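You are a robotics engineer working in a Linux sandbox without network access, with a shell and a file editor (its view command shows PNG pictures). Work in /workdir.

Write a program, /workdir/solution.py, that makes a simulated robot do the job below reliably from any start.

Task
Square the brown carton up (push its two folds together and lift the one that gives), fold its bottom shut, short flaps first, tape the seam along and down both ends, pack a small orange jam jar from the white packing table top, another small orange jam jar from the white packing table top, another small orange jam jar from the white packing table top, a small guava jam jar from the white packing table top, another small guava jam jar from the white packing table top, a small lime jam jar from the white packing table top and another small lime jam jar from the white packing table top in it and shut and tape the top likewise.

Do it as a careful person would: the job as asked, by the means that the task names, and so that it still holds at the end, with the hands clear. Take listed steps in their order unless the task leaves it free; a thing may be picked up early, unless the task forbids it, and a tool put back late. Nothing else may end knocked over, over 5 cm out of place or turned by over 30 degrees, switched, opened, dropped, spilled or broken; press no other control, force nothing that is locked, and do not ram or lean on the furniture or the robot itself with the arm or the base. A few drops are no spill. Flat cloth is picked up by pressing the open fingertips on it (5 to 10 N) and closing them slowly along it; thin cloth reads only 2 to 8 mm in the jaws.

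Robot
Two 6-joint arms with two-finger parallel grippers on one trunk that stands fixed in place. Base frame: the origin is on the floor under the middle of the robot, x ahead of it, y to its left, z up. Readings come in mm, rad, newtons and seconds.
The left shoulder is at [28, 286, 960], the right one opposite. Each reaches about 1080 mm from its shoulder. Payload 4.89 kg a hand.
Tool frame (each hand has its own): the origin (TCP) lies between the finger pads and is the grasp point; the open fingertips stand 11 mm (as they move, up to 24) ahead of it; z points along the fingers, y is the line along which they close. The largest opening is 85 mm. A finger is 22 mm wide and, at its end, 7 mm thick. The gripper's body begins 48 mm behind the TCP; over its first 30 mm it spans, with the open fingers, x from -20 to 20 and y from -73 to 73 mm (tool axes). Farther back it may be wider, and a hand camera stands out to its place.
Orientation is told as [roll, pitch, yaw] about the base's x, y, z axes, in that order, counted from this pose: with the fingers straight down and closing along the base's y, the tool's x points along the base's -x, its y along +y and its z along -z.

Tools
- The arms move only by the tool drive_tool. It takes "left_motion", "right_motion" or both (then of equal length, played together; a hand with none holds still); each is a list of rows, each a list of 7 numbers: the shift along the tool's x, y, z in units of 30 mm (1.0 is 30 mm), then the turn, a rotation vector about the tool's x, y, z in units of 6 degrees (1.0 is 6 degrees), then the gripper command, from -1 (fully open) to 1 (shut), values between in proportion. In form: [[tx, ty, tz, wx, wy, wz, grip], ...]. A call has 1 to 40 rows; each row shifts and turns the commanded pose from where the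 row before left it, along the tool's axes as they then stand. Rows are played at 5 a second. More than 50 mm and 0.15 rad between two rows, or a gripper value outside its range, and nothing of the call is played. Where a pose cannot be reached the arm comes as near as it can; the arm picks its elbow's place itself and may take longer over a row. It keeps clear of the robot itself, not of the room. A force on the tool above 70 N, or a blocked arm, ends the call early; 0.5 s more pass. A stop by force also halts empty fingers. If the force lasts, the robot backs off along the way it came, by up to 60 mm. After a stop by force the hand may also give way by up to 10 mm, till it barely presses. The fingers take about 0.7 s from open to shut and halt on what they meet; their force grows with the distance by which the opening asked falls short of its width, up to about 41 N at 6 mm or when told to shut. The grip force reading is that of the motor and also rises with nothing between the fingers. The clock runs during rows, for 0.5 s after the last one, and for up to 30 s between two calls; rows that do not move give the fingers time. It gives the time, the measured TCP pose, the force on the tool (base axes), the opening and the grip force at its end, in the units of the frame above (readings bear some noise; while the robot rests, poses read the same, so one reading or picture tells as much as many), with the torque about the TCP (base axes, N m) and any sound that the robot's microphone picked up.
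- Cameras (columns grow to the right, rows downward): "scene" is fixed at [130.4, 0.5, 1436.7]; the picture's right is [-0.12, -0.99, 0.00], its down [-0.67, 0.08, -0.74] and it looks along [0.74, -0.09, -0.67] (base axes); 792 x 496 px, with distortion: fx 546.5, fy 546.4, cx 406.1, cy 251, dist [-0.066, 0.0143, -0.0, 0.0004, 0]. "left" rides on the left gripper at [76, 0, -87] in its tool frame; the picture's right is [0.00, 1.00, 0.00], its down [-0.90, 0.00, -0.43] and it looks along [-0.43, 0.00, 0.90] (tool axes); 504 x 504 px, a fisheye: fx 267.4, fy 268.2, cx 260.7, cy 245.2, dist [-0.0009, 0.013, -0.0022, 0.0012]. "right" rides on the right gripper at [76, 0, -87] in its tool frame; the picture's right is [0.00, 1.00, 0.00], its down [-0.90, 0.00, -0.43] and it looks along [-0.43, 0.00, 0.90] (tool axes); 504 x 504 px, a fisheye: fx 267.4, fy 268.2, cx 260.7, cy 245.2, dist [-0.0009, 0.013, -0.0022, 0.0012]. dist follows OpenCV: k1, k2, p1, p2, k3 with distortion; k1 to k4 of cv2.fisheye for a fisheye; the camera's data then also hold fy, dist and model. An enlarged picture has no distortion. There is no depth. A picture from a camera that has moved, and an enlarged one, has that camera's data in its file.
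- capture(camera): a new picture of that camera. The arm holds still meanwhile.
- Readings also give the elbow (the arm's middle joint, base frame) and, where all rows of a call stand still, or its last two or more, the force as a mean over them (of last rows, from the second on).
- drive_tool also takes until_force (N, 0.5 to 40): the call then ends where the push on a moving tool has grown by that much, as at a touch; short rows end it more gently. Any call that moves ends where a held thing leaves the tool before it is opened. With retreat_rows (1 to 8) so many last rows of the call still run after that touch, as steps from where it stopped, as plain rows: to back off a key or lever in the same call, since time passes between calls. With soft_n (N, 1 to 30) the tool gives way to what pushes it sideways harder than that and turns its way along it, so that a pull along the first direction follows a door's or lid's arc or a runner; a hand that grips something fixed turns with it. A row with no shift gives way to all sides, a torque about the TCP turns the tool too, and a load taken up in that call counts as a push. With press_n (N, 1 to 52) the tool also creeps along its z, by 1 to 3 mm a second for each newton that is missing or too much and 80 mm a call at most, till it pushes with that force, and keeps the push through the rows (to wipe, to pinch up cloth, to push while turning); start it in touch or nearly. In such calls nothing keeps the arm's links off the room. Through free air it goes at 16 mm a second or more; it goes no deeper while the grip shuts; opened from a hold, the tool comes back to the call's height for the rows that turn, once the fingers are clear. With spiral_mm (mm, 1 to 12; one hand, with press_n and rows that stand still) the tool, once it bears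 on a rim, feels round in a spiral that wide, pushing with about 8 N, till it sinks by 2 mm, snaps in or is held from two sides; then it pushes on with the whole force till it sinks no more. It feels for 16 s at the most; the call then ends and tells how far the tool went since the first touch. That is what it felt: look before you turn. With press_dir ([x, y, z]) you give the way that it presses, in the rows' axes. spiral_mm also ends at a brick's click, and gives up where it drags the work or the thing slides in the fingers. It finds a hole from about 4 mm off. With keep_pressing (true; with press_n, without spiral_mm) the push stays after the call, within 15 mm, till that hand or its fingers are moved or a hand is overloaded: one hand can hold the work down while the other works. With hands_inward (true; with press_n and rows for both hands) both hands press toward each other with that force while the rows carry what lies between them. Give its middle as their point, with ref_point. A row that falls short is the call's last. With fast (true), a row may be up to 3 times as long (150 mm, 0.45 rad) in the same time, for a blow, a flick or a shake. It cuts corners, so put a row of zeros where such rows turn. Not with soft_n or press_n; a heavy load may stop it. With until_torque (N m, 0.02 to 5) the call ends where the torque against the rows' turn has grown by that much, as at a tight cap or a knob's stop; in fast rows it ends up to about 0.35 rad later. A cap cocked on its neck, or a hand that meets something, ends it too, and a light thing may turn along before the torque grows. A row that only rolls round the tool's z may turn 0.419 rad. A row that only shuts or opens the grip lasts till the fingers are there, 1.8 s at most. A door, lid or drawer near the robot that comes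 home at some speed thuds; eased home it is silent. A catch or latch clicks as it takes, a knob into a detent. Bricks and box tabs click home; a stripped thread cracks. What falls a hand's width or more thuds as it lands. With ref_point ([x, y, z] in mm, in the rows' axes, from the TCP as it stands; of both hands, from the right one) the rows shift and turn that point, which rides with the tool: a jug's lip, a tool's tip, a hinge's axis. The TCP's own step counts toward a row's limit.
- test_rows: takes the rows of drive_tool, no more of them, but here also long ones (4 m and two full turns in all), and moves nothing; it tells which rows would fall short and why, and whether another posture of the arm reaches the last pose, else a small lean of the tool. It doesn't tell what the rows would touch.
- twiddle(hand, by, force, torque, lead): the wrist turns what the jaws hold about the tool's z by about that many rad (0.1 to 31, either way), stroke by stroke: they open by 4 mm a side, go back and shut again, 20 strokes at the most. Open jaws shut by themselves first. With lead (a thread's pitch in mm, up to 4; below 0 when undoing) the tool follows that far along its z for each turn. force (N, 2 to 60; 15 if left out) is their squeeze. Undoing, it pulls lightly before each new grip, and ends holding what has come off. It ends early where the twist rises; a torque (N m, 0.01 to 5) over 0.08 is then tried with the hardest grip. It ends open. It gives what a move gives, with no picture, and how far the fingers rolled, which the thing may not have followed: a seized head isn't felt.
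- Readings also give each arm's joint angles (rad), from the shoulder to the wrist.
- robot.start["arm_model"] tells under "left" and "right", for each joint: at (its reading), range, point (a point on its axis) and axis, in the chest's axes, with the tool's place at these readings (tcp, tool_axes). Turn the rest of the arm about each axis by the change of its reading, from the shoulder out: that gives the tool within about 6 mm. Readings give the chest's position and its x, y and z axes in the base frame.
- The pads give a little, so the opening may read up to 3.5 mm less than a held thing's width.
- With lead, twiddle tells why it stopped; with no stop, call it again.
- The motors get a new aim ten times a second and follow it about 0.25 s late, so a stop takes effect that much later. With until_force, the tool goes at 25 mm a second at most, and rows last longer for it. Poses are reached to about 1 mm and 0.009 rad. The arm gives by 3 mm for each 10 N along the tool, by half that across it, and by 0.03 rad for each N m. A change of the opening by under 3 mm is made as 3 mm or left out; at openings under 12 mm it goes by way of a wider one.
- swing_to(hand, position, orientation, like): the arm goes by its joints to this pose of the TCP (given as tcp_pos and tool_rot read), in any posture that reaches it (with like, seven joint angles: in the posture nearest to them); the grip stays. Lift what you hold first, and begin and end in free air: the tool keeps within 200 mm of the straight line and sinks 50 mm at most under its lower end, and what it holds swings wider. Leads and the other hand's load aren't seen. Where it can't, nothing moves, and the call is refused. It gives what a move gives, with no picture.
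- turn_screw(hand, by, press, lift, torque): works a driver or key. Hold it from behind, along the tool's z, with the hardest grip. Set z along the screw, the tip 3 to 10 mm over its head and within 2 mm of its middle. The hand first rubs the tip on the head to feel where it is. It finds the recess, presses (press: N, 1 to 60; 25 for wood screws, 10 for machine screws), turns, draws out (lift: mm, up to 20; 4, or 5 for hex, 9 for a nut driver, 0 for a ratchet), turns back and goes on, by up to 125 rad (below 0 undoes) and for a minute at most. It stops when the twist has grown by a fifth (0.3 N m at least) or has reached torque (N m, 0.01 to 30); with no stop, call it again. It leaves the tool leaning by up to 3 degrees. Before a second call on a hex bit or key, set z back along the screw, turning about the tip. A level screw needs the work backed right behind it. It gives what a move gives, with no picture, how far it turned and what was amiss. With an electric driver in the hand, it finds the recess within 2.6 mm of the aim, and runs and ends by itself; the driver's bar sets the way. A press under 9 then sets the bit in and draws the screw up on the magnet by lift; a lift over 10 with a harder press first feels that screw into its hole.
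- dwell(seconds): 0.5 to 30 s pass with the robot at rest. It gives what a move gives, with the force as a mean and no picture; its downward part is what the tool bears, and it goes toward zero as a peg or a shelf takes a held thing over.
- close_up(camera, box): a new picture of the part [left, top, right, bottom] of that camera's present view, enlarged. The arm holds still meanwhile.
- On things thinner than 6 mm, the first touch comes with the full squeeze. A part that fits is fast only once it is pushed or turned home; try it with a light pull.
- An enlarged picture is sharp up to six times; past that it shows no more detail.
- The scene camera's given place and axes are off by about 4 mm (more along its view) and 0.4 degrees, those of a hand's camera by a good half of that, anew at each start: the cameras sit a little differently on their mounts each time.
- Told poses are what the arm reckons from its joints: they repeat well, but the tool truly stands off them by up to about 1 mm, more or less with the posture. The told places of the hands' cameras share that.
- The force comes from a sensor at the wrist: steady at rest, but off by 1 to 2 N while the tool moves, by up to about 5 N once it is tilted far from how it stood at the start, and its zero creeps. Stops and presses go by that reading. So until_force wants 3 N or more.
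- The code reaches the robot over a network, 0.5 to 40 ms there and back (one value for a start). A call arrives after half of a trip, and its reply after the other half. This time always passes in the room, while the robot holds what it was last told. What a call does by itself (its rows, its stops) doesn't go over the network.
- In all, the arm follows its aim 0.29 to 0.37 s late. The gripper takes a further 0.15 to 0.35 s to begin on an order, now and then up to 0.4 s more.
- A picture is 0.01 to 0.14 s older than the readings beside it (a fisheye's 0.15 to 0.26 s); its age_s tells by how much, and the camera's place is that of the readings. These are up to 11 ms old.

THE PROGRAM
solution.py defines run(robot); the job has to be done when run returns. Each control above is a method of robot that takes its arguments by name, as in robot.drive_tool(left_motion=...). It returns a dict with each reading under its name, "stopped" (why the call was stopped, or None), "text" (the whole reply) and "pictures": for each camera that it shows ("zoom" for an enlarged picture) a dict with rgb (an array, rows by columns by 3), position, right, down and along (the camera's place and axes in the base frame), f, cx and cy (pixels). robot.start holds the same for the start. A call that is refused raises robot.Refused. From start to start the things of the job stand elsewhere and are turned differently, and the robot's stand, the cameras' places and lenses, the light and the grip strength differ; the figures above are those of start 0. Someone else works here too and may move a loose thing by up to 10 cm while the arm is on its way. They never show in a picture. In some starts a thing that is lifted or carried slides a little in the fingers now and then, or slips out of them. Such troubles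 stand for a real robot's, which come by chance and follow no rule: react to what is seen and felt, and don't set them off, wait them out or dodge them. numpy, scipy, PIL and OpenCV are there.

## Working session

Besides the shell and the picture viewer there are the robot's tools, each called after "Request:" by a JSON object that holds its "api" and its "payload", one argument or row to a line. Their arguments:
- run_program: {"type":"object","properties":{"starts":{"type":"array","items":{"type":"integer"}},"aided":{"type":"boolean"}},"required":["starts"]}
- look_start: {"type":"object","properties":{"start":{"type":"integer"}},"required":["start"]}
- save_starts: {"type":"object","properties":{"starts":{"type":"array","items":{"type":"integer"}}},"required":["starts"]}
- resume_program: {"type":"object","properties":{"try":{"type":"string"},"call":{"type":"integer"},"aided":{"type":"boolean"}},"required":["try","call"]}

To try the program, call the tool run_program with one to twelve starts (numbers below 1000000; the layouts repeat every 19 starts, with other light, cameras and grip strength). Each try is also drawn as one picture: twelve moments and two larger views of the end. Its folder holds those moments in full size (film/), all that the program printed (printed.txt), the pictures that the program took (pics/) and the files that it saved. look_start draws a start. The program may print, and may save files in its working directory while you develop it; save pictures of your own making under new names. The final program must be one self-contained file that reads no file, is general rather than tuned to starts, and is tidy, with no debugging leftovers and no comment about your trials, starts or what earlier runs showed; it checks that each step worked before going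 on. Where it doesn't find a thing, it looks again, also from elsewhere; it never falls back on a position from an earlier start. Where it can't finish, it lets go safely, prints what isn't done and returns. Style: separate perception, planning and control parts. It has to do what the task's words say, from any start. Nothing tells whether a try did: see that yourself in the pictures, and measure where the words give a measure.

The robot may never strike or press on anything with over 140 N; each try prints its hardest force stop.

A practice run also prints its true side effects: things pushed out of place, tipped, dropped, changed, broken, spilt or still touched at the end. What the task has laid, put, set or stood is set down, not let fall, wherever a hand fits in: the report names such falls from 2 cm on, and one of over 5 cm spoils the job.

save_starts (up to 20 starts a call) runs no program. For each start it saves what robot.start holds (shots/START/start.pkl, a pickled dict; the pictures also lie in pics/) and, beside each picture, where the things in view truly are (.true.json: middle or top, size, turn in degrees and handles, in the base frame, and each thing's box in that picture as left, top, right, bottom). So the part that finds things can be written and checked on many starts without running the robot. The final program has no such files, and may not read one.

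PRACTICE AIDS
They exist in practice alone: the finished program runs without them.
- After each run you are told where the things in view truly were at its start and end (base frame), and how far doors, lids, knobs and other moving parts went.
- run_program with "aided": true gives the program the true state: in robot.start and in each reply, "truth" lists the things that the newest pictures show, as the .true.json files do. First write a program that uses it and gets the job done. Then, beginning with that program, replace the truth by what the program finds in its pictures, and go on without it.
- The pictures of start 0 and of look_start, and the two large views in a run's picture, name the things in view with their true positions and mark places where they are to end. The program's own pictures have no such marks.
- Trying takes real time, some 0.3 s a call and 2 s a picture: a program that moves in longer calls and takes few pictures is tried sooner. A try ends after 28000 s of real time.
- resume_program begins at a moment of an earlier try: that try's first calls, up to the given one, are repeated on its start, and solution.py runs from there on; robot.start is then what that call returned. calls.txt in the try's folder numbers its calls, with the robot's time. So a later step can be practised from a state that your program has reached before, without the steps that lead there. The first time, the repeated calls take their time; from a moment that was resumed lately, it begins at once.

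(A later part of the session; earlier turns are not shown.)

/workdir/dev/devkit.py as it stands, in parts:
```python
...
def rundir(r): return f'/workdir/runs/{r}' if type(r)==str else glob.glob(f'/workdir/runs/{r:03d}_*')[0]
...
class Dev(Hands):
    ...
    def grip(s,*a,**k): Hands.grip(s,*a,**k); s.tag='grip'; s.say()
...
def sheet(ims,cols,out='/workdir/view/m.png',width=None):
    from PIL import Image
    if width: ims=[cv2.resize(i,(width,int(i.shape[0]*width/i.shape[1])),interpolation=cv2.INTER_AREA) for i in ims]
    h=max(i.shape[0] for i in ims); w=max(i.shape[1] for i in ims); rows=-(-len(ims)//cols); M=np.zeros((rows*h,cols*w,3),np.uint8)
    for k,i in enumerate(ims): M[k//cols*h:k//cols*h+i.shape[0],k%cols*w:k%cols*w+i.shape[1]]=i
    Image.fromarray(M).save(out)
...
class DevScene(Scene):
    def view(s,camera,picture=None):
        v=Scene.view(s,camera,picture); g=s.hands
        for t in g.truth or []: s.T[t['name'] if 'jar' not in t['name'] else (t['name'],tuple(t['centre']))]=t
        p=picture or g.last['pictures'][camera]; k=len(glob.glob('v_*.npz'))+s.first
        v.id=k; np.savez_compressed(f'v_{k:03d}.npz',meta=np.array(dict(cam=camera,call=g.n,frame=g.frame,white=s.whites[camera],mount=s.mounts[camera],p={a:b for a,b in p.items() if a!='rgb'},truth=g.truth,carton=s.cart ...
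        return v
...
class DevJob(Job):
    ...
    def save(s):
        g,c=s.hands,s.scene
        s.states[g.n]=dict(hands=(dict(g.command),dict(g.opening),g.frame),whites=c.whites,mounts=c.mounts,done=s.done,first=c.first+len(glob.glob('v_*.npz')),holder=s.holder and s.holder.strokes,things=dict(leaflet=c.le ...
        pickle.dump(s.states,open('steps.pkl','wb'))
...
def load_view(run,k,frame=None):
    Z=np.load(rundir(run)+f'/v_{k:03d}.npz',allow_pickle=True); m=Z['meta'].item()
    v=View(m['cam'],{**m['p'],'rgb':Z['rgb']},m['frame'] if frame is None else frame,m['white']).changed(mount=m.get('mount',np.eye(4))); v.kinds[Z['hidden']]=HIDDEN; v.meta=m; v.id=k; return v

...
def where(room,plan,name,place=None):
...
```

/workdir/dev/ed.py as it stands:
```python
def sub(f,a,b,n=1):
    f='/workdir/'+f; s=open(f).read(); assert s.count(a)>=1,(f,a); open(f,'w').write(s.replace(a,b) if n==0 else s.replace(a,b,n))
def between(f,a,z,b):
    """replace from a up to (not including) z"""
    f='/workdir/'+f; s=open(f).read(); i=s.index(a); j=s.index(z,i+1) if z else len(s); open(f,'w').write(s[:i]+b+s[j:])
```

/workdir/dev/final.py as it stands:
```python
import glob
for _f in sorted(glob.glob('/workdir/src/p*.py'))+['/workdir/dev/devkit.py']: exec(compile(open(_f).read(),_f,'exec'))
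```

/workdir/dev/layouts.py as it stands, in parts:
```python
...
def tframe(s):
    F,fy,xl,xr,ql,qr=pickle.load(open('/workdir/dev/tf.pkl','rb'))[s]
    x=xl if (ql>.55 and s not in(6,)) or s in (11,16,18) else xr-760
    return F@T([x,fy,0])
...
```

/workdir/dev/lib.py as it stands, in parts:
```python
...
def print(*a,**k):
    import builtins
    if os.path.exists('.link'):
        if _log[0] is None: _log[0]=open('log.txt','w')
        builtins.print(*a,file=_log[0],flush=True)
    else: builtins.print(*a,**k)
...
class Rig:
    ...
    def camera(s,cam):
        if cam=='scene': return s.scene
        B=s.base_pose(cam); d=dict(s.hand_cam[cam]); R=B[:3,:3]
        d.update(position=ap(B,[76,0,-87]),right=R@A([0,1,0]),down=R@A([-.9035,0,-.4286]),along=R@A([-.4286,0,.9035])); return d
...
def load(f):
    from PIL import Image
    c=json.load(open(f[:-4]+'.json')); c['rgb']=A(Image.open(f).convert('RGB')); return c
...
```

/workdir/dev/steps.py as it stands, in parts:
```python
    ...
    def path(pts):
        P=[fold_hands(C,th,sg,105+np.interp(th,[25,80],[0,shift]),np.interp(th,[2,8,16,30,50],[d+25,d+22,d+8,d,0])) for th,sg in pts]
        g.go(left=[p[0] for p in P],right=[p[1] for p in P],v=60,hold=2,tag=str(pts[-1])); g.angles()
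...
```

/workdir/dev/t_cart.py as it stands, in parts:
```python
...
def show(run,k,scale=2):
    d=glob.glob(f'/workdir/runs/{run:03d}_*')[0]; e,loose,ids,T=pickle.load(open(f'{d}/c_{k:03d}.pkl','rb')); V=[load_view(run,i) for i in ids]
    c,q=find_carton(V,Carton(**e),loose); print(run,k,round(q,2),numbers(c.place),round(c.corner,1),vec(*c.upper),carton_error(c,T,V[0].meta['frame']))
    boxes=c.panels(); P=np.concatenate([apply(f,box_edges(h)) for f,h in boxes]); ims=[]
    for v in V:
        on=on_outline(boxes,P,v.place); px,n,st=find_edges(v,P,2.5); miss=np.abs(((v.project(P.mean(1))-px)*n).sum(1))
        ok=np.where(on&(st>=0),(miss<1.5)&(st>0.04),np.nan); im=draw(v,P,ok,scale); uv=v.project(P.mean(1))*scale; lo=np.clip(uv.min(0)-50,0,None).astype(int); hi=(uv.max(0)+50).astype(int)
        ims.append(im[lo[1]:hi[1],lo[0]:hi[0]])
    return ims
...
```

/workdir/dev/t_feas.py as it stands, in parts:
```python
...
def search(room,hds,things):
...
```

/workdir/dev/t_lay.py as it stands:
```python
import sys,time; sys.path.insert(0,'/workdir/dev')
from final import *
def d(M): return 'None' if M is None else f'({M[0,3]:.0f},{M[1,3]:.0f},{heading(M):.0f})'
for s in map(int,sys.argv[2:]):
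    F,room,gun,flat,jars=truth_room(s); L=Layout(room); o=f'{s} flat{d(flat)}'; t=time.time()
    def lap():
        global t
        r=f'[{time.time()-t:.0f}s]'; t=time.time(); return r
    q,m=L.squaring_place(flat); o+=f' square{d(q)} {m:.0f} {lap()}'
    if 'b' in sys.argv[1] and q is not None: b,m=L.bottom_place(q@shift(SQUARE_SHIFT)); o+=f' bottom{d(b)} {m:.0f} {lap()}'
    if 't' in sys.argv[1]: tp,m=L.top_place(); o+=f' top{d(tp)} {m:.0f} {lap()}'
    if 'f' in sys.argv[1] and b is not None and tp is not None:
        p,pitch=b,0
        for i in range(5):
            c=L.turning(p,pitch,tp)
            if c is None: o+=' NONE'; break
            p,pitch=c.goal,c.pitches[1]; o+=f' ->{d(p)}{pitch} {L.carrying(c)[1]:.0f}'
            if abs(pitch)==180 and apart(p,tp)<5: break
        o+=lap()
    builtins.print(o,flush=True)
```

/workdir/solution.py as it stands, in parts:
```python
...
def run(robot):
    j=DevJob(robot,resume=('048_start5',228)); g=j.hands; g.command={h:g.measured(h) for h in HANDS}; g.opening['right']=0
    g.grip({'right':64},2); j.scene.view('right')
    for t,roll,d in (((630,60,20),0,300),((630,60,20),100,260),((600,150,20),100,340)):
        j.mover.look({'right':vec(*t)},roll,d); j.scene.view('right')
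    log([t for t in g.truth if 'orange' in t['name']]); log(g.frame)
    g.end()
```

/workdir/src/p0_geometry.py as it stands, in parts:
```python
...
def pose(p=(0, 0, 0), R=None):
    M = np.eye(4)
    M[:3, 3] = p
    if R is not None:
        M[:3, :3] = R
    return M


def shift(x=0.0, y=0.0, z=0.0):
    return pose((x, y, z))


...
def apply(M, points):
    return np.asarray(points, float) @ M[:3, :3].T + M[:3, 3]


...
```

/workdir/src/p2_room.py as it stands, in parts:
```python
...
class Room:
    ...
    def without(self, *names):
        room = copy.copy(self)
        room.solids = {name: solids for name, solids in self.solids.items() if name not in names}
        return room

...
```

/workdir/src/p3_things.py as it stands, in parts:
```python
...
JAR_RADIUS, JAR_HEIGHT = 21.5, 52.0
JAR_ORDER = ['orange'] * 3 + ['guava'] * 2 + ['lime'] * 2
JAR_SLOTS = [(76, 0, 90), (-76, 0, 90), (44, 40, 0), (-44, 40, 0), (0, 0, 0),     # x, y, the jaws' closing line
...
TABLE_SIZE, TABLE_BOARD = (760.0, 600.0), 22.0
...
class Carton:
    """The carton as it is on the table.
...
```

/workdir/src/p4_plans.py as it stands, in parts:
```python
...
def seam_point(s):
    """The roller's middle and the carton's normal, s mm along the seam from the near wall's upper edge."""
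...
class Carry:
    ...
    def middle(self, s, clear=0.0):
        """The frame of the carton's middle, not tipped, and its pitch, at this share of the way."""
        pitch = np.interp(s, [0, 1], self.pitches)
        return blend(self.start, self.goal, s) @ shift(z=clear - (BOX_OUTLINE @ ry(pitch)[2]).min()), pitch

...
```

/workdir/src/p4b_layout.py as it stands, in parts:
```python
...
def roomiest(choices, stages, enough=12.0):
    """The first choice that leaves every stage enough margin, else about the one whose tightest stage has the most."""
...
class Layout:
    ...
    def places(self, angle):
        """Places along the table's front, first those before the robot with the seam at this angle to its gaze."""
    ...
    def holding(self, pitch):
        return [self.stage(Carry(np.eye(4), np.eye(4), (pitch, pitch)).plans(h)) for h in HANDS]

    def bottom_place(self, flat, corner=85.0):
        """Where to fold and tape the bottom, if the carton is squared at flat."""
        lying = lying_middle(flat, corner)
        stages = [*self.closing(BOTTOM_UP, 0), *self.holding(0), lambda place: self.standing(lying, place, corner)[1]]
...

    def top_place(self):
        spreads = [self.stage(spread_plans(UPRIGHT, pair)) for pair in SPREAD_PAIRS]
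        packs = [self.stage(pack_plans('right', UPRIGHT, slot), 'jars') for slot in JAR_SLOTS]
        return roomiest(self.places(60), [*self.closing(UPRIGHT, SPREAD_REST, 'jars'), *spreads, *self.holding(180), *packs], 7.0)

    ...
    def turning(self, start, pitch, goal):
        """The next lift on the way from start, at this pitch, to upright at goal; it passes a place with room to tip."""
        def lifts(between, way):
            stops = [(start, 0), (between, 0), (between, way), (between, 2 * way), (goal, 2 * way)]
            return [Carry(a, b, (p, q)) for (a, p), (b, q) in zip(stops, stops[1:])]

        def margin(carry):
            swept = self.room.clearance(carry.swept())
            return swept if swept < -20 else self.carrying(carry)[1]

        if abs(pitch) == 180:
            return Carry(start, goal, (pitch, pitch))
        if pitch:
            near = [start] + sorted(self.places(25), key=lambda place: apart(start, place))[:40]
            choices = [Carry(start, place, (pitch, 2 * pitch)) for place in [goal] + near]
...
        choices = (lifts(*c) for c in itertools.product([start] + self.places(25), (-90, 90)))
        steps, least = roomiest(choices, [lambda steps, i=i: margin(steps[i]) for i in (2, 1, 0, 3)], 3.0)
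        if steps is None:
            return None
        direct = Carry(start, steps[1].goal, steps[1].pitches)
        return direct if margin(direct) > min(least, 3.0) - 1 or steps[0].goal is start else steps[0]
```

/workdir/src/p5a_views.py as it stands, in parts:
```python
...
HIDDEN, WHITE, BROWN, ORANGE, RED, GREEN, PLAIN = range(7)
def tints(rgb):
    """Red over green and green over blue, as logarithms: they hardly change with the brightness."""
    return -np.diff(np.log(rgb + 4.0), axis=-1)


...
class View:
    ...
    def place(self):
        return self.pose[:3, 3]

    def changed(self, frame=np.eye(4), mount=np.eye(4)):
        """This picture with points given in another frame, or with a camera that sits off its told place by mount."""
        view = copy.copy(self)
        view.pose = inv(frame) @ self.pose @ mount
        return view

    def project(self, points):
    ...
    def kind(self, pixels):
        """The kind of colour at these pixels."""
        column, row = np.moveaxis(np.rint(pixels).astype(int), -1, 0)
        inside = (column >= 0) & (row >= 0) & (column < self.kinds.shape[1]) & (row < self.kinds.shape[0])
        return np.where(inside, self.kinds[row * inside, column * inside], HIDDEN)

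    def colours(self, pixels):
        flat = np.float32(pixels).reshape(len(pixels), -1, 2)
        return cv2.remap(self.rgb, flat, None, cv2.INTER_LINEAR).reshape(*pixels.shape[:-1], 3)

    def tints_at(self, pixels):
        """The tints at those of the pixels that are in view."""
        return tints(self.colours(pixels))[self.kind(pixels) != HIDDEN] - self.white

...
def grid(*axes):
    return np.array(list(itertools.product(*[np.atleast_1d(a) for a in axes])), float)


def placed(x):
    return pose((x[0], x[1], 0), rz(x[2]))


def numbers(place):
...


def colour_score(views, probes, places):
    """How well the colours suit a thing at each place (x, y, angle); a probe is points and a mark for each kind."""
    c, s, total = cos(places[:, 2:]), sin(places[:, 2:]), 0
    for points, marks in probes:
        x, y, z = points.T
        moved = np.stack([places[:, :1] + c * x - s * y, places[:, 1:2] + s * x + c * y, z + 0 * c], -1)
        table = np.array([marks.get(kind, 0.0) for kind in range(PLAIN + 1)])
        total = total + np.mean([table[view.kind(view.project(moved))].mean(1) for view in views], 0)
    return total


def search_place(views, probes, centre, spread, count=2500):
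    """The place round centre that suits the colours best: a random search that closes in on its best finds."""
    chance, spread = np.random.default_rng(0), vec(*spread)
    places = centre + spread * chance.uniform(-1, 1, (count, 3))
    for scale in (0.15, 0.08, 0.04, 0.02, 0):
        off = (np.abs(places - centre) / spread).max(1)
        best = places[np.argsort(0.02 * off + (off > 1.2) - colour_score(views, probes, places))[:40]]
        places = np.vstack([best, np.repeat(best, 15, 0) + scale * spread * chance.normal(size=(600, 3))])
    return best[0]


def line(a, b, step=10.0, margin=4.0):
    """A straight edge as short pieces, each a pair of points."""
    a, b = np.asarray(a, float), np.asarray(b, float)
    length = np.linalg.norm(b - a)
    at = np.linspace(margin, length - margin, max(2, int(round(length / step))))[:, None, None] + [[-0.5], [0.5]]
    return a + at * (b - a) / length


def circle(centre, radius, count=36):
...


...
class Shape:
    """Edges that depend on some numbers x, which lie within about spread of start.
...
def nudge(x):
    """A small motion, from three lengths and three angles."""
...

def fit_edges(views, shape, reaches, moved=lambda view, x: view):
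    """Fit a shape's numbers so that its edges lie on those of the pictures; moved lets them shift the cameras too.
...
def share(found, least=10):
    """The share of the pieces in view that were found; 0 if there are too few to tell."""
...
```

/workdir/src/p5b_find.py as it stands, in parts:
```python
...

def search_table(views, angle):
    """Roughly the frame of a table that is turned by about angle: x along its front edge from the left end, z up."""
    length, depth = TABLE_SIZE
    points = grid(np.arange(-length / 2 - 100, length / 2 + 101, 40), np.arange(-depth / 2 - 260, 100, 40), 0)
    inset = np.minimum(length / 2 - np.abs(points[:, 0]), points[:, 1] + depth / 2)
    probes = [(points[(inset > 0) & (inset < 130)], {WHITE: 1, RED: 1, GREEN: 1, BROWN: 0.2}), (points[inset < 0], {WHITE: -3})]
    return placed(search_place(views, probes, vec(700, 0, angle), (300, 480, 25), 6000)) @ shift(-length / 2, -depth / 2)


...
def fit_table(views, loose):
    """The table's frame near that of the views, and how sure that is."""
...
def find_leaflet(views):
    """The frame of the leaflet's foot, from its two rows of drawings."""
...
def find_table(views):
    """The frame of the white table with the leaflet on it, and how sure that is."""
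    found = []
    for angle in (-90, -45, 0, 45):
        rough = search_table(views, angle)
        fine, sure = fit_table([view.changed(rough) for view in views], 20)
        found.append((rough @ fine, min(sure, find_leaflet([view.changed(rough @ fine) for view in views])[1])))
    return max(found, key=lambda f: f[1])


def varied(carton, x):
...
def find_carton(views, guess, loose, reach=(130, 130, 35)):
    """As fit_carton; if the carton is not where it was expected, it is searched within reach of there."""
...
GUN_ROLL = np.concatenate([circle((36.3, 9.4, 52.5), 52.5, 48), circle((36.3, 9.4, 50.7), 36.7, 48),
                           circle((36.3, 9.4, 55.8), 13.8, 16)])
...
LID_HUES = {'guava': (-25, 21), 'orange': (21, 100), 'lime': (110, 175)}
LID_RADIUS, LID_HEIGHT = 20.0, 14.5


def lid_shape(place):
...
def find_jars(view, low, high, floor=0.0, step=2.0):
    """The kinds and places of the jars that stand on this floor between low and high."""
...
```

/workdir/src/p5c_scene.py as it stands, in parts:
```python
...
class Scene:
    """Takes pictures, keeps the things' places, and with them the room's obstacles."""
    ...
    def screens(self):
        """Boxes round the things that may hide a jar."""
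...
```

```bash
cd /workdir/dev && export OMP_NUM_THREADS=1 OPENBLAS_NUM_THREADS=1
python - <<'E'
from ed import *
sub('src/p4b_layout.py','*self.holding(180), *packs])','*self.holding(180), *packs], 7.0)')
sub('src/p4b_layout.py','return roomiest(choices, [margin], 6.0)[0]','return roomiest(choices, [margin], 2.0)[0]')
sub('src/p4b_layout.py','for i in (2, 1, 0, 3)], 8.0)','for i in (2, 1, 0, 3)], 3.0)')
sub('src/p4b_layout.py','min(least, 8.0) - 2','min(least, 3.0) - 1')
sub('src/p4b_layout.py','return roomiest(self.places(60), stages)','return roomiest(self.places(60), stages, 10.0)')
E
(timeout 400 python t_lay.py sbtf 2 4 7 11 14 16 18 & timeout 400 python t_lay.py sbtf 6 8 13 15 17; wait) | sort -n
```

```text
2 flat(328,116,1) square(302,160,-30) 4 [1s] bottom(430,128,95) 14 [2s] top(430,118,105) 8 [1s] ->(430,141,70)90 20 ->(430,118,105)180 8[4s]
4 flat(314,109,-7) square(290,190,-30) 0 [3s] bottom(430,108,95) 12 [1s] top(370,118,105) 8 [1s] ->(400,141,70)90 20 ->(370,118,105)180 6[3s]
6 flat(342,183,19) square(302,160,6) 6 [1s] bottom(370,108,95) 11 [1s] top(400,108,95) 8 [2s] ->(430,141,70)90 6 ->(430,141,70)180 3 ->(400,108,95)180 8[2s]
7 flat(310,241,-12) square(298,205,-30) -5 [1s] bottom(250,108,95) 12 [2s] top(370,128,95) 7 [2s] ->(400,141,70)0 27 ->(400,141,70)90 22 ->(370,128,95)180 8[7s]
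8 flat(305,183,0) square(302,175,6) 6 [1s] bottom(310,132,150) 13 [1s] top(310,195,140) 4 [36s] ->(280,143,115)-90 3 ->(280,143,115)-180 5 ->(310,195,140)-180 8[4s]
11 flat(344,128,-4) square(310,115,-6) 10 [1s] bottom(430,138,105) 14 [0s] top(400,118,105) 8 [1s] ->(430,141,70)0 41 ->(430,141,70)90 19 ->(400,118,105)180 8[3s]
13 flat(302,186,0) square(298,190,6) 5 [1s] bottom(310,144,130) 14 [3s] top(310,195,140) -0 [21s] ->(310,138,105)-90 16 ->(310,138,105)-180 8 ->(310,195,140)-180 8[13s]
14 flat(310,161,-4) square(282,160,0) -1 [2s] bottom(370,138,105) 14 [0s] top(370,118,105) 8 [1s] ->(400,141,70)90 32 ->(370,118,105)180 6[2s]
15 flat(312,110,24) square(312,110,24) 7 [1s] bottom(430,138,105) 14 [1s] top(430,118,105) 9 [2s] ->(430,141,70)90 19 ->(430,118,105)180 8[5s]
16 flat(324,198,-9) square(302,130,24) 5 [2s] bottom(310,132,150) 14 [1s] top(310,157,150) 8 [2s] ->(310,143,115)-90 12 ->(310,143,115)-180 5 ->(310,157,150)-180 5[7s]
17 flat(309,203,-2) square(306,115,-12) 6 [1s] bottom(400,108,85) 14 [2s] top(370,108,95) 8 [1s] ->(400,108,85)90 5 ->(370,108,95)180 4[1s]
18 flat(313,177,-26) square(286,85,18) 4 [3s] bottom(280,132,150) 3 [7s] top(280,195,140) 7 [12s] ->(280,143,115)-90 4 ->(280,195,140)-180 5[3s]
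```

```bash
cd /workdir/dev && export OMP_NUM_THREADS=1 OPENBLAS_NUM_THREADS=1 && python - <<'E'
from ed import *
sub('src/p5a_views.py',"        total = total + np.mean([table[view.kind(view.project(moved))].mean(1) for view in views], 0)",
"""        kinds = np.array([view.kind(view.project(moved)) for view in views])
        total = total + (table[kinds].sum(0) / np.maximum((kinds != HIDDEN).sum(0), 1)).mean(1)""")
sub('src/p5b_find.py','''def search_table(views, angle):
    """Roughly the frame of a table that is turned by about angle: x along its front edge from the left end, z up."""''',
'''def search_table(views, ahead, angle):
    """Roughly the frame of a table about so far ahead and so turned: x along its front edge from the left end, z up."""''')
sub('src/p5b_find.py','vec(700, 0, angle), (300, 480, 25), 6000))','vec(ahead, 0, angle), (160, 480, 25), 4000))')
sub('src/p5b_find.py','''    found = []
    for angle in (-90, -45, 0, 45):
        rough = search_table(views, angle)
        fine, sure = fit_table([view.changed(rough) for view in views], 20)
        found.append((rough @ fine, min(sure, find_leaflet([view.changed(rough @ fine) for view in views])[1])))
    return max(found, key=lambda f: f[1])''','''    found = []
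    for angle, ahead in itertools.product((-90, -45, 0, 45), (550, 850)):
        rough = search_table(views, ahead, angle)
        fine, sure = fit_table([view.changed(rough) for view in views], 20)
        if sure > 0.3:
            sure = min(sure, find_leaflet([view.changed(rough @ fine) for view in views])[1])
        found.append((rough @ fine, sure))
    return max(found, key=lambda f: f[1])''')
E
cat t_table.py | head -20; cat > t_tab2.py <<'E'
from final import *
import time
for d in sys.argv[1:]:
  s=int(d.split('start')[1]); V=[]
  for k in range(5):
    if not os.path.exists(rundir(d)+f'/v_{k:03d}.npz'): break
    v=load_view(d,k,shift(z=740)); V.append(v)
  t=time.time(); f,q=find_table(V); T=inv(shift(z=740))@LY.tframe(s%19); W=[v.changed(f) for v in V]
  builtins.print(d,len(V),f'q{q:.2f} edge{fit_table(W,20)[1]:.2f} leaf{find_leaflet(W)[1]:.2f}',numbers(inv(T)@f),f'{time.time()-t:.0f}s',flush=True)
E
(python t_tab2.py 045_start11 045_start13 045_start16 045_start2 045_start5 045_start8 & python t_tab2.py 047_start11 048_start11 048_start13 048_start16 048_start5; wait)
```

```text
import sys,time; sys.path.insert(0,'/workdir/dev')
from final import *
def start_views(s):
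    S=pickle.load(open(f'/workdir/shots/{s}/start.pkl','rb')); H=Hands(type('R',(),dict(start=S))); C=Scene(H,Room(H.chest())); C.reframe(shift(z=740))
    return C,[C.view(c,p) for c,p in S['pictures'].items()]
if __name__=='__main__':
  for s in map(int,sys.argv[1:]):
    F=LY.tframe(s); t=time.time(); C,V=start_views(s); T,q=find_table(V); T=shift(z=740)@T
    builtins.print(f'{s} table{(inv(F)@T)[:3,3]} {heading(T)-heading(F):.1f} q{q:.2f} [{time.time()-t:.0f}]',flush=True)
047_start11 5 q0.60 edge0.59 leaf1.28 [ 9.7 12.7  0.1] 12s
045_start11 5 q0.44 edge0.49 leaf1.34 [-11.5  53.9  -6.1] 13s
048_start11 5 q0.60 edge0.59 leaf1.28 [ 9.7 12.7  0.1] 12s
045_start13 5 q0.79 edge0.79 leaf1.37 [ 4.6 10.7 -0.2] 13s
048_start13 5 q0.94 edge0.94 leaf1.29 [6.1 9.6 0.3] 12s
045_start16 5 q0.68 edge0.68 leaf1.40 [15.9 -3.4  0. ] 12s
048_start16 5 q0.63 edge0.67 leaf1.32 [14.5  2.3 -0.3] 11s
045_start2 5 q0.69 edge0.68 leaf1.37 [2.5 1.7 0. ] 12s
048_start5 5 q0.69 edge0.70 leaf1.52 [-13.    5.   -0.4] 12s
045_start5 5 q0.77 edge0.77 leaf1.44 [-14.    4.9  -0.4] 12s
045_start8 5 q0.88 edge0.88 leaf1.22 [5.9 0.2 0.2] 11s
```

```bash
cd /workdir/dev && export OMP_NUM_THREADS=1 OPENBLAS_NUM_THREADS=1 && python - <<'E'
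from ed import *
between('src/p5b_find.py','def find_gun_in_hand','LID_HUES =','''def find_in_hand(view, tool, grip, shape, starts):
    """The grip on a thing that may have slipped, from its shape before the hand's camera; and how sure that is."""
    def slipped(x):
        return shift(*grip[:3, 3]) @ nudge(x) @ shift(*-grip[:3, 3])

    pieces, spread = shape
    best = grip, 0.0
    for start in starts:
        x, found = fit_edges([view], Shape(start, spread, lambda x: apply(tool @ inv(grip) @ slipped(x), pieces)), (10, 5, 3, 1.5))
        best = max(best, (inv(slipped(x)) @ grip, share(found, len(pieces) / 4.5)), key=lambda f: f[1])
        if best[1] > 0.85:
            break
    return best


def find_gun_in_hand(view, tool, grip):
    starts = [vec(slide, 0, 0, 0, droop, 0) for droop in (0, 4, 8, -4, 12, 17) for slide in (0, 7, -7)]
    return find_in_hand(view, tool, grip, (GUN_ROLL, (4, 1.5, 1.5, 1, 5, 1)), starts)


LID_COLOURS = {'guava': RED, 'orange': ORANGE, 'lime': GREEN}
''')
open('/workdir/src/p5b_find.py','a').write('''

def find_jar_in_hand(view, tool, grip):
    """The grip on a jar that was taken from straight above, with its x toward the camera."""
    ring = circle((0, 0, JAR_HEIGHT), LID_RADIUS, 48)
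    rims = np.concatenate([ring, ring[ring[:, 0] @ grip[:3, 0] > 0.5 * LID_RADIUS] - LID_HEIGHT * UP])
    starts = [vec(0, 0, -sunk, *(tilt * grip[:3, 1])) for tilt in (0, 12, -12) for sunk in (0, 6)]
    return find_in_hand(view, tool, grip, (rims, (3, 3, 4, 4, 4, 0.01)), starts)


def find_fallen_jar(views, kind, near, reach):
    """The frame of the foot of a jar that lies on its side, from its lid, its clear neck and its jam; and how sure that is."""
    colour, across = LID_COLOURS[kind], np.linspace(-14, 14, 5)
    around = np.vstack([grid((-29, 31), across, JAR_RADIUS), grid((-20, -8, 15, 23), (-24, 24), JAR_RADIUS)])
    probes = [(grid((14, 19, 24), across, JAR_RADIUS), {colour: 1}), (grid((-21, -18), across, JAR_RADIUS), {colour: 0.5}),
              (grid(6, across, JAR_RADIUS), {colour: -0.5}), (around, {colour: -1.5})]
    x = search_place(views, probes, vec(*near[:2], 0), (reach, reach, 180), 20000)
    x = search_place(views, probes, x, (10, 10, 30), 1000)
    return placed(x) @ pose((-JAR_HEIGHT / 2, 0, JAR_RADIUS), ry(90)), colour_score(views, probes, x[None])[0] / 1.5
''')
E
cat > t_l.py <<'E'
from final import *
import time
def scr(v):
    m=v.meta; C=Scene.__new__(Scene); C.leaflet,C.gun,C.carton=m['leaflet'],m['gun'],Carton(**m['carton']); return v.without(boxes=C.screens(),level=JAR_HEIGHT)
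V=[scr(load_view('049_start5',k)) for k in (63,64,65,66)]
for W in [[v] for v in V]+[V[1:3],V]:
  for kind in LID_COLOURS:
    t=time.time(); f,q=find_fallen_jar(W,kind,(630,130),120); c=apply(f,(0,0,26)); print([v.id for v in W],kind,c[:2],f'{np.degrees(np.arctan2(f[1,2],f[0,2])):.0f} q{q:.2f} {time.time()-t:.1f}s',[(k,p[:2].round()) for k,p in find_jars(W[0],(500,15),(750,300))] if kind=='orange' and len(W)==1 else '')
E
python t_l.py
```

```text
[63] guava [682.  202.1] 98 q0.67 0.2s 
[63] orange [625.5 104.7] 99 q0.87 0.1s [('guava', array([684., 185.])), ('guava', array([616., 219.])), ('lime', array([609., 289.]))]
[63] lime [630. 130.] 0 q0.00 0.1s 
[64] guava [691.8 214.8] 67 q0.44 0.1s 
[64] orange [624.7 103.7] -79 q0.71 0.1s [('guava', array([684., 184.])), ('guava', array([616., 218.])), ('lime', array([609., 288.])), ('orange', array([624.,  76.])), ('lime', array([697., 293.]))]
[64] lime [630. 130.] 0 q0.00 0.1s 
[65] guava [617.1 257.9] 147 q0.48 0.1s 
[65] orange [617.5 148.6] -79 q0.67 0.1s [('guava', array([684., 184.])), ('guava', array([616., 218.])), ('lime', array([609., 288.])), ('lime', array([698., 292.]))]
[65] lime [630. 130.] 0 q0.00 0.1s 
[66] guava [690.1 200.5] 67 q0.67 0.1s 
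[66] orange [622.  103.3] 96 q0.83 0.1s [('guava', array([683., 184.])), ('lime', array([608., 288.]))]
[66] lime [630. 130.] 0 q0.00 0.1s 
[64, 65] guava [681.  171.6] 76 q0.39 0.2s 
[64, 65] orange [623.6 105.3] -84 q0.69 0.2s 
[64, 65] lime [630. 130.] 0 q0.00 0.2s 
[63, 64, 65, 66] guava [689.8 200.9] 77 q0.39 0.4s 
[63, 64, 65, 66] orange [625.2 104.7] 100 q0.71 0.4s 
[63, 64, 65, 66] lime [630. 130.] 0 q0.00 0.4s 
```

```bash
cd /workdir/dev && export OMP_NUM_THREADS=1 OPENBLAS_NUM_THREADS=1 && python - <<'E'
from ed import *
between('src/p5a_views.py','def search_place','def line(','''def search(score, centre, spread, count):
    """The place round centre with the highest score: a random search that closes in on its best finds."""
    chance, spread = np.random.default_rng(0), vec(*spread)
    places = centre + spread * chance.uniform(-1, 1, (count, 3))
    for scale in (0.15, 0.08, 0.04, 0.02, 0):
        off = (np.abs(places - centre) / spread).max(1)
        best = places[np.argsort(0.02 * off + (off > 1.2) - score(places))[:40]]
        places = np.vstack([best, np.repeat(best, 15, 0) + scale * spread * chance.normal(size=(600, 3))])
    return best[0]


def search_place(views, probes, centre, spread, count=2500):
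    return search(functools.partial(colour_score, views, probes), centre, spread, count)


''')
sub('src/p5b_find.py',"LID_COLOURS = {'guava': RED, 'orange': ORANGE, 'lime': GREEN}\n",'')
between('src/p5b_find.py','def find_fallen_jar',None,'''def meets_cylinder(frames, eye, rays, radius, low, high):
    """For each frame, which rays from eye meet a cylinder round its z axis."""
    start, ways = (eye - frames[:, None, :3, 3]) @ frames[:, :3, :3], rays @ frames[:, :3, :3] + 1e-9
    nearest = -(start[..., :2] * ways[..., :2]).sum(-1) / (ways[..., :2] ** 2).sum(-1)
    ends = (vec(low, high)[:, None, None] - start[..., 2]) / ways[..., 2]
    points = start + np.clip(nearest, ends.min(0), ends.max(0))[..., None] * ways
    return np.hypot(points[..., 0], points[..., 1]) < radius


def find_loose_jar(view, near, reach):
    """The frame of the foot of the one jar that shows on the bare table, standing or lying; and how sure that is."""
    pixels = view.project(grid(*[np.arange(a - reach, a + reach, 3) for a in near[:2]], JAR_RADIUS))
    pixels = pixels[view.kind(pixels) != HIDDEN]
    rays, vivid = view.rays(pixels), np.linalg.norm(view.tints_at(pixels), axis=1) > 0.3
    spots, below = (view.place + rays * (z - view.place[2]) / rays[:, 2:] for z in (JAR_RADIUS, 0))
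    vivid &= ((below[:, :2] > 6) & (below[:, :2] < vec(*TABLE_SIZE) - 6)).all(1)
    if vivid.sum() < 40:
        return None, 0.0
    some = spots[vivid][::vivid.sum() // 600 + 1]
    centre = some[(np.linalg.norm(some - some[:, None], axis=-1) < 25).sum(1).argmax()]
    close = np.linalg.norm(spots - centre, axis=1) < 62
    rays, vivid, found = rays[close], vivid[close], []
    for rest in (np.eye(4), JAR_LYING):
        def score(places):
            frames = np.array([placed(x) for x in places]) @ rest
            lid = meets_cylinder(frames, view.place, rays, LID_RADIUS, JAR_HEIGHT - LID_HEIGHT, JAR_HEIGHT)
            jam = meets_cylinder(frames, view.place, rays, *JAM) & ~lid
            return (lid @ np.where(vivid, 1, -1.0) + jam @ np.where(vivid, 0.8, -0.1)) / max(vivid.sum(), 120)

        x = search(score, vec(*centre[:2], 0), (35, 35, 180), 1000)
        found.append((placed(x) @ rest, score(x[None])[0]))
    return max(found, key=lambda f: f[1])
''')
sub('src/p5b_find.py','LID_RADIUS, LID_HEIGHT = 20.0, 14.5\n','LID_RADIUS, LID_HEIGHT = 20.0, 14.5\nJAM = 19.0, 3.0, 27.0                 # its radius, and from where to where it fills the jar\n')
sub('src/p3_things.py',"JAR_ORDER =","JAR_LYING = pose((-JAR_HEIGHT / 2, 0, JAR_RADIUS), ry(90))\nJAR_ORDER =")
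E
cat > t_l.py <<'E'
from final import *
import time
def scr(v,keep):
    m=v.meta; C=Scene.__new__(Scene); C.leaflet,C.gun,C.carton=m['leaflet'],m['gun'],Carton(**m['carton'])
    J=[apply(inv(m['frame']),t['centre']) for t in m['truth'] if 'jar' in t['name']]; J=[p for p in J if np.linalg.norm(p[:2]-keep)>10]
    return v.without([((p*(1,1,0)+10*UP,p*(1,1,0)+45*UP),27) for p in J],C.screens())
for k in (63,64,65,66):
  v=load_view('049_start5',k)
  for near in ((625,99),(684,184),(616,218),(609,288),(697,292)):
    t=time.time(); f,q=find_loose_jar(scr(v,near),vec(*near)+(10,-20),100)
    if f is not None: c=apply(f,(0,0,26)); print(k,near,c-(*near,0),f'{np.degrees(np.arctan2(f[1,2],f[0,2])):.0f} q{q:.2f} {time.time()-t:.1f}s')
    else: print(k,near,None)
E
python t_l.py
```

```text
63 (625, 99) [-0.4  1.4 21.5] 89 q0.58 1.7s
63 (684, 184) [ 0.7  0.7 26. ] 0 q0.96 1.4s
63 (616, 218) [-0.5  2.1 26. ] 0 q0.93 1.2s
63 (609, 288) [-0.7  2.6 26. ] 0 q0.96 1.0s
63 (697, 292) None
64 (625, 99) [-0.   5.1 21.5] -89 q0.51 1.6s
64 (684, 184) [ 0.4  1.5 26. ] 0 q0.93 1.3s
64 (616, 218) [ 2.5 44.  21.5] -93 q0.91 1.0s
64 (609, 288) [-0.8  5.6 26. ] 0 q0.97 0.8s
64 (697, 292) None
65 (625, 99) [ 1.2  4.9 21.5] -85 q0.51 1.5s
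65 (684, 184) [ 0.5  1.4 26. ] 0 q0.94 1.4s
65 (616, 218) [ 2.7 44.8 21.5] -94 q0.77 1.2s
65 (609, 288) [-0.3  4.3 26. ] 0 q0.98 0.9s
65 (697, 292) None
66 (625, 99) [-0.2  2.1 21.5] 94 q0.41 1.9s
66 (684, 184) [ 0.1  1.  26. ] 0 q0.95 1.8s
66 (616, 218) [-0.4 31.9 21.5] -85 q0.92 1.4s
66 (609, 288) [-1.6  1.  26. ] 0 q0.96 1.3s
66 (697, 292) None
```

```bash
cd /workdir/dev && export OMP_NUM_THREADS=1 OPENBLAS_NUM_THREADS=1 && rm -f ../view/m.png; cat > t_l2.py <<'E'
exec(open('t_l.py').read().split('for k in')[0])
ims=[];im2=[]
for k in (63,64,65,66):
    v=scr(load_view('049_start5',k),(625,99)); c=vec(625,99,21); p=v.project(c).astype(int); r=int(75*v.focal[0]/np.linalg.norm(c-v.place))
    d=np.linalg.norm(tints(v.rgb)-v.white,axis=-1); m=np.dstack([(d>.3)*255,(d>.2)*255,(v.kinds==HIDDEN)*255]).astype(np.uint8)
    for L,a in ((ims,np.clip(v.rgb,0,255).astype(np.uint8)),(im2,m)): L.append(cv2.resize(a[p[1]-r:p[1]+r,p[0]-r:p[0]+r],(300,300),interpolation=cv2.INTER_NEAREST))
sheet(ims+im2,4)
E
python t_l2.py
```

```text
(no output)
```

View /workdir/view/m.png

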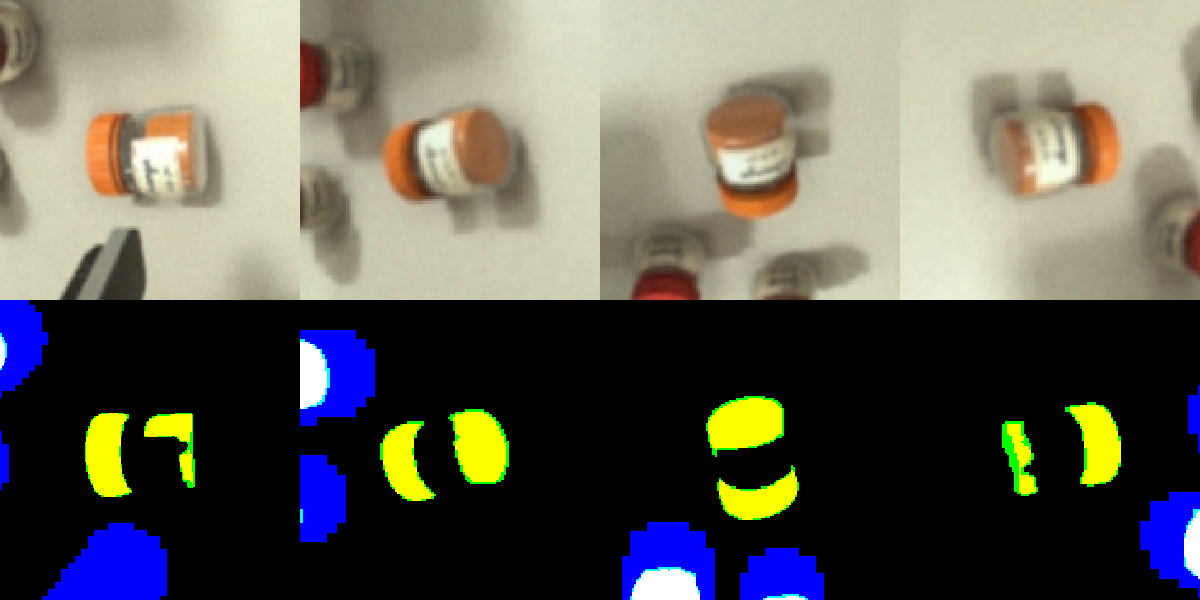

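```bash
cd /workdir/dev && export OMP_NUM_THREADS=1 OPENBLAS_NUM_THREADS=1 && python - <<'E'
from ed import *
between('src/p5b_find.py','def meets_cylinder',None,'''def meets_cylinder(start, ways, radius, low, high):
    """Which rays from start meet a cylinder round the z axis."""
    nearest = -(start[..., :2] * ways[..., :2]).sum(-1) / (ways[..., :2] ** 2).sum(-1)
    ends = (vec(low, high)[:, None, None] - start[..., 2]) / ways[..., 2]
    points = start + np.clip(nearest, ends.min(0), ends.max(0))[..., None] * ways
    return np.hypot(points[..., 0], points[..., 1]) < radius


def jar_score(frames, eye, rays, depth):
    """How well a jar at each frame explains the depth of colour along these rays; its label may hide the jam."""
    start, ways = (eye - frames[:, None, :3, 3]) @ frames[:, :3, :3], rays @ frames[:, :3, :3] + 1e-9
    neck, vivid = JAR_HEIGHT - LID_HEIGHT, depth > 0.3
    lid = meets_cylinder(start, ways, LID_RADIUS, neck, JAR_HEIGHT)
    lid &= (start[..., 2] > neck) | ~meets_cylinder(start, ways, LID_RADIUS, 0, neck)
    jam = meets_cylinder(start, ways, *JAM) & ~lid
    strong = 0.7 + 0.3 * depth / np.percentile(depth[vivid], 90)
    return (lid @ np.where(vivid, strong, -1.5) + jam @ np.where(vivid, 0.85, -0.03)) / max(vivid.sum(), 100)


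def find_loose_jar(view, near, reach):
    """The frame of the foot of the one jar that shows on the bare table, standing or lying; and how sure that is."""
    pixels = view.project(grid(*[np.arange(a - reach, a + reach, 3) for a in near[:2]], JAR_RADIUS))
    pixels = pixels[view.kind(pixels) != HIDDEN]
    rays = view.rays(pixels)
    spots, below = (view.place + rays * (z - view.place[2]) / rays[:, 2:] for z in (JAR_RADIUS, 0))
    depth = np.linalg.norm(view.tints_at(pixels), axis=1) * ((below[:, :2] > 6) & (below[:, :2] < vec(*TABLE_SIZE) - 6)).all(1)
    vivid = spots[depth > 0.3]
    if len(vivid) < 40:
        return None, 0.0
    vivid = vivid[::len(vivid) // 600 + 1]
    centre = vivid[(np.linalg.norm(vivid - vivid[:, None], axis=-1) < 30).sum(1).argmax()]
    close, found = np.linalg.norm(spots - centre, axis=1) < 65, []
    for rest in (np.eye(4), JAR_LYING):
        def score(places):
            return jar_score(np.array([placed(x) for x in places]) @ rest, view.place, rays[close], depth[close])

        x = search(score, vec(*centre[:2], 0), (35, 35, 180), 1500)
        found.append((placed(x) @ rest, score(x[None])[0]))
    return max(found, key=lambda f: f[1])
''')
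E
python t_l.py | grep -v None; cat > t_l3.py <<'E'
exec(open('t_l.py').read().split('for k in')[0])
import builtins
o=search
def search(score,c,s,n):
    x=o(score,c,s,n); y=o(score,x+(0,0,180),(10,10,20),300); builtins.print('   ',x,round(score(x[None])[0],2),'flip',round(score(y[None])[0],2)); return x
find_loose_jar.__globals__['search']=search
for k in (63,64,65,66): find_loose_jar(scr(load_view('049_start5',k),(625,99)),vec(625,99),100)
E
python t_l3.py
```

```text
63 (625, 99) [ 0.  -0.4 21.5] 94 q0.84 2.6s
63 (684, 184) [ 0.7  0.8 26. ] 0 q0.94 2.6s
63 (616, 218) [-0.6  2.8 26. ] 0 q0.93 2.4s
63 (609, 288) [-1.1  4.6 26. ] 0 q0.92 1.9s
64 (625, 99) [ 0.6 -1.2 21.5] 93 q0.79 3.1s
64 (684, 184) [ 0.4  1.5 26. ] 0 q0.92 2.2s
64 (616, 218) [-0.1  2.8 26. ] 0 q0.88 1.8s
64 (609, 288) [-0.3 12.4 26. ] 0 q0.93 1.6s
65 (625, 99) [ 0.7 -1.2 21.5] 94 q0.80 2.7s
65 (684, 184) [ 0.9  2.  26. ] 0 q0.93 2.5s
65 (616, 218) [-0.3  4.4 26. ] 0 q0.87 2.0s
65 (609, 288) [-0.2  5.7 26. ] 0 q0.95 1.4s
66 (625, 99) [-0.4 -0.1 21.5] 95 q0.76 2.8s
66 (684, 184) [-0.5  1.4 26. ] 0 q0.93 3.0s
66 (616, 218) [-0.9  2.2 26. ] 0 q0.92 2.3s
66 (609, 288) [-1.6  0.9 26. ] 0 q0.90 2.3s
    [635.2 105.8  15.1] -0.64 flip -0.64
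    [626.1  97.9  92.7] 0.8 flip 0.08
    [625.3  96.4  -2.3] -0.25 flip -0.25
    [624.2  96.7  91.3] 0.8 flip 0.24
    [624.4  94.7 -20.9] -0.19 flip -0.19
    [623.3  96.4  90.3] 0.8 flip 0.29
    [619.7 103.1  36. ] -0.9 flip -0.88
    [624.9  98.   91.8] 0.78 flip -0.52
```

```bash
cd /workdir/dev && export OMP_NUM_THREADS=1 OPENBLAS_NUM_THREADS=1 && rm -f ../view/m.png
grep -B1 "== 5" ../runs/048_start11/log.txt ../runs/048_start5/log.txt | grep carton\ v | cut -c1-70; grep "carton v" ../runs/043_start12/log.txt | tail -1 | cut -c1-40; grep -A22 "== 4" ../runs/048_start5/log.txt | grep -v "^\[[0-9]*\]  " | cut -c1-150; grep -E "^\[[0-9]+\] (along|over|round|down|cut)" ../runs/048_start5/log.txt | cut -c1-150
cat > t_tape.py <<'E'
from final import *
ims=[]
for a in sys.argv[1:]:
  d,k=a.split(':'); k=int(k); V=[load_view(d,k-1),load_view(d,k)]; e,loose,ids,T=pickle.load(open(rundir(d)+f'/c_{k:03d}.pkl','rb')); c,q=find_carton(V,Carton(**e),loose)
  for v in V:
    s=np.arange(-50,290,1.); P=[]
    for si in s:
        p,n=seam_point(si); p=p-ROLLER_RADIUS*n
        if si>SEAM_TOP+LONG: p=vec(LONG/2+CARD,5.75-(si-SEAM_TOP-LONG))
        P.append([(p[0],y,p[1]) for y in np.arange(-70,70,1.)])
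    P=apply(c.top,np.array(P)).transpose(1,0,2); px=v.project(P); im=v.colours(px); im[v.kind(px)==HIDDEN]=0; t=tints(im)-v.white
    ims.append(cv2.resize(np.vstack([np.clip(im*1.2,0,255),np.clip(np.repeat(t.sum(-1,keepdims=True),3,-1)*170,0,255)]).astype(np.uint8),None,fx=1.4,fy=1.1))
    builtins.print(a,v.camera,'tape',np.round(np.median(t[55:85,90:270].reshape(-1,2),0),2).tolist(),'card',np.round(np.median(np.r_[t[10:35,90:270],t[105:130,90:270]].reshape(-1,2),0),2).tolist())
sheet(ims,3)
E
```

```text
../runs/048_start11/log.txt-   carton v32 q0.80 [401.3 135.8 106. ] mo
../runs/048_start5/log.txt-   carton v32 q0.90 [409.3 134.7  95.4] mov
   carton v28 q0.66 [351.3 141.5 101.7] 
== 4 tape the bottom @call 85 t=184
   plan take the gun l table 12
   gun True [102.4 183.5  95.3] err [ 2.4 -1.  -0.7]
[90] reach L 124,140,33 f0,0,-0 g55 R 405,195,181 f-1,-3,15 g52 
[91] grip L 124,140,33 f-0,0,0 g22 R 405,195,181 f-1,-2,14 g52 
[92] lift L 124,140,143 f0,0,-4 g22 R 405,195,181 f-1,-2,14 g52 
   plan tape l table 90
[95] near L 416,-32,298 f-0,-1,-3 g22 R 405,195,181 f-1,-3,15 g52 
[97] near L 418,-32,302 f0,-1,-4 g22 R 405,195,181 f-1,-2,15 g52 
[98] on L 417,-14,305 f1,-4,-4 g22 R 405,195,181 f-0,-2,14 g52 
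[99] up L 408,103,349 f-0,-3,-0 g22 R 405,195,181 f-1,-2,14 g51 heard: rip
[100] top L 406,114,347 f0,-2,4 g22 R 405,195,181 f-1,-3,14 g51 
[101] join L 404,135,344 f1,-1,5 g22 R 405,195,181 f-1,-3,14 g51 heard: rip
[102] aside R 404,195,188 f-1,-2,3 g50 
[103] aside R 472,136,195 f-3,-1,3 g50 
[104] aside R 464,136,182 f-3,-3,15 g50 
[105] along L 388,343,331 f-0,-1,2 g23 R 464,137,181 f-3,0,13 g51 heard: rip, rip, rip, rip, rip
[106] over L 386,367,302 f-0,-1,-2 g22 R 464,137,181 f-3,0,13 g51 
[107] round L 385,368,302 f-0,2,-3 g22 R 464,136,182 f-3,-2,14 g50 
[108] down L 385,367,257 f-0,2,-2 g23 R 464,136,181 f-2,-1,14 g50 
[105] along L 388,343,331 f-0,-1,2 g23 R 464,137,181 f-3,0,13 g51 heard: rip, rip, rip, rip, rip
[106] over L 386,367,302 f-0,-1,-2 g22 R 464,137,181 f-3,0,13 g51 
[107] round L 385,368,302 f-0,2,-3 g22 R 464,136,182 f-3,-2,14 g50 
[108] down L 385,367,257 f-0,2,-2 g23 R 464,136,181 f-2,-1,14 g50 
[109] cut -44 L 386,357,266 f-0,3,-3 g23 R 464,136,181 f-3,-1,14 g50 heard: snap
```

```bash
cd /workdir/dev && export OMP_NUM_THREADS=1 OPENBLAS_NUM_THREADS=1 && grep -E "^\[[0-9]+\] (near|on|up|top|join|along|over|round|down|cut)" ../runs/048_start11/log.txt | cut -c1-130; python t_tape.py 048_start11:32 048_start5:32 043_start12:28; cp ../view/m.png ../view/a.png; cat > t_c.py <<'E'
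from final import *
# crops round the carton: t_c.py RUNDIR cols k...
ims=[]
for k in map(int,sys.argv[3:]):
    v=load_view(sys.argv[1],k); c=Carton(**v.meta['carton']).middle[:3,3]; p=v.project(c).astype(int); r=int(170*v.focal[0]/np.linalg.norm(c-v.place))
    im=np.pad(np.clip(v.rgb*1.2,0,255).astype(np.uint8),((400,400),(400,400),(0,0)))[400+p[1]-r:400+p[1]+r,400+p[0]-r:400+p[0]+r]; im=cv2.resize(im,(300,300),interpolation=cv2.INTER_AREA); cv2.putText(im,str(k),(5,22),0,.7,(255,255,0),2); ims.append(im)
sheet(ims,int(sys.argv[2]))
E
python t_c.py 048_start5 5 35 36 37 38 39; python - <<'E'
from PIL import Image
a,b=Image.open('/workdir/view/a.png'),Image.open('/workdir/view/m.png'); m=Image.new('RGB',(1500,a.height+b.height)); m.paste(a,(0,0)); m.paste(b,(0,a.height)); m.save('/workdir/view/m.png')
E
```

```text
[94] near L 442,-23,299 f-3,0,-2 g22 R 390,199,180 f-0,-1,8 g51 
[96] near L 446,-23,297 f-4,0,-2 g22 R 390,199,180 f-0,-2,8 g51 
[97] on L 441,-6,300 f-2,-4,-2 g22 R 390,200,180 f-1,0,8 g51 heard: rip
[98] up L 410,104,345 f-3,-2,1 g22 R 390,199,180 f-1,-0,8 g51 heard: rip, rip
[99] top L 406,115,343 f-3,-1,4 g22 R 390,199,180 f-1,-0,8 g50 
[100] join L 400,134,339 f-3,-0,4 g22 R 390,199,180 f-1,-0,7 g50 heard: rip
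[104] along L 343,338,327 f-5,2,1 g22 R 464,154,180 f-1,0,10 g50 heard: rip, rip, rip, rip, rip
[105] over L 337,359,298 f-3,-0,-2 g22 R 464,154,180 f-1,0,10 g50 
[106] round L 336,359,297 f-6,5,-3 g22 R 464,154,180 f-1,-0,10 g50 heard: rip
[107] down L 336,359,253 f-4,5,-2 g22 R 464,154,180 f-1,-1,10 g50 heard: rip
[108] cut -44 L 339,348,261 f-5,6,-2 g22 R 464,154,180 f-0,-1,10 g50 
[109] cut -40 L 342,338,268 f-6,7,-2 g22 R 464,153,180 f-0,-2,10 g50 heard: snap
048_start11:32 left tape [0.3, 0.37] card [0.19, 0.28]
048_start11:32 right tape [0.38, 0.66] card [0.17, 0.27]
048_start5:32 left tape [0.23, 0.22] card [0.18, 0.28]
048_start5:32 right tape [0.37, 0.7] card [0.17, 0.27]
043_start12:28 left tape [0.23, 0.29] card [0.19, 0.29]
043_start12:28 right tape [0.37, 0.67] card [0.17, 0.27]
```

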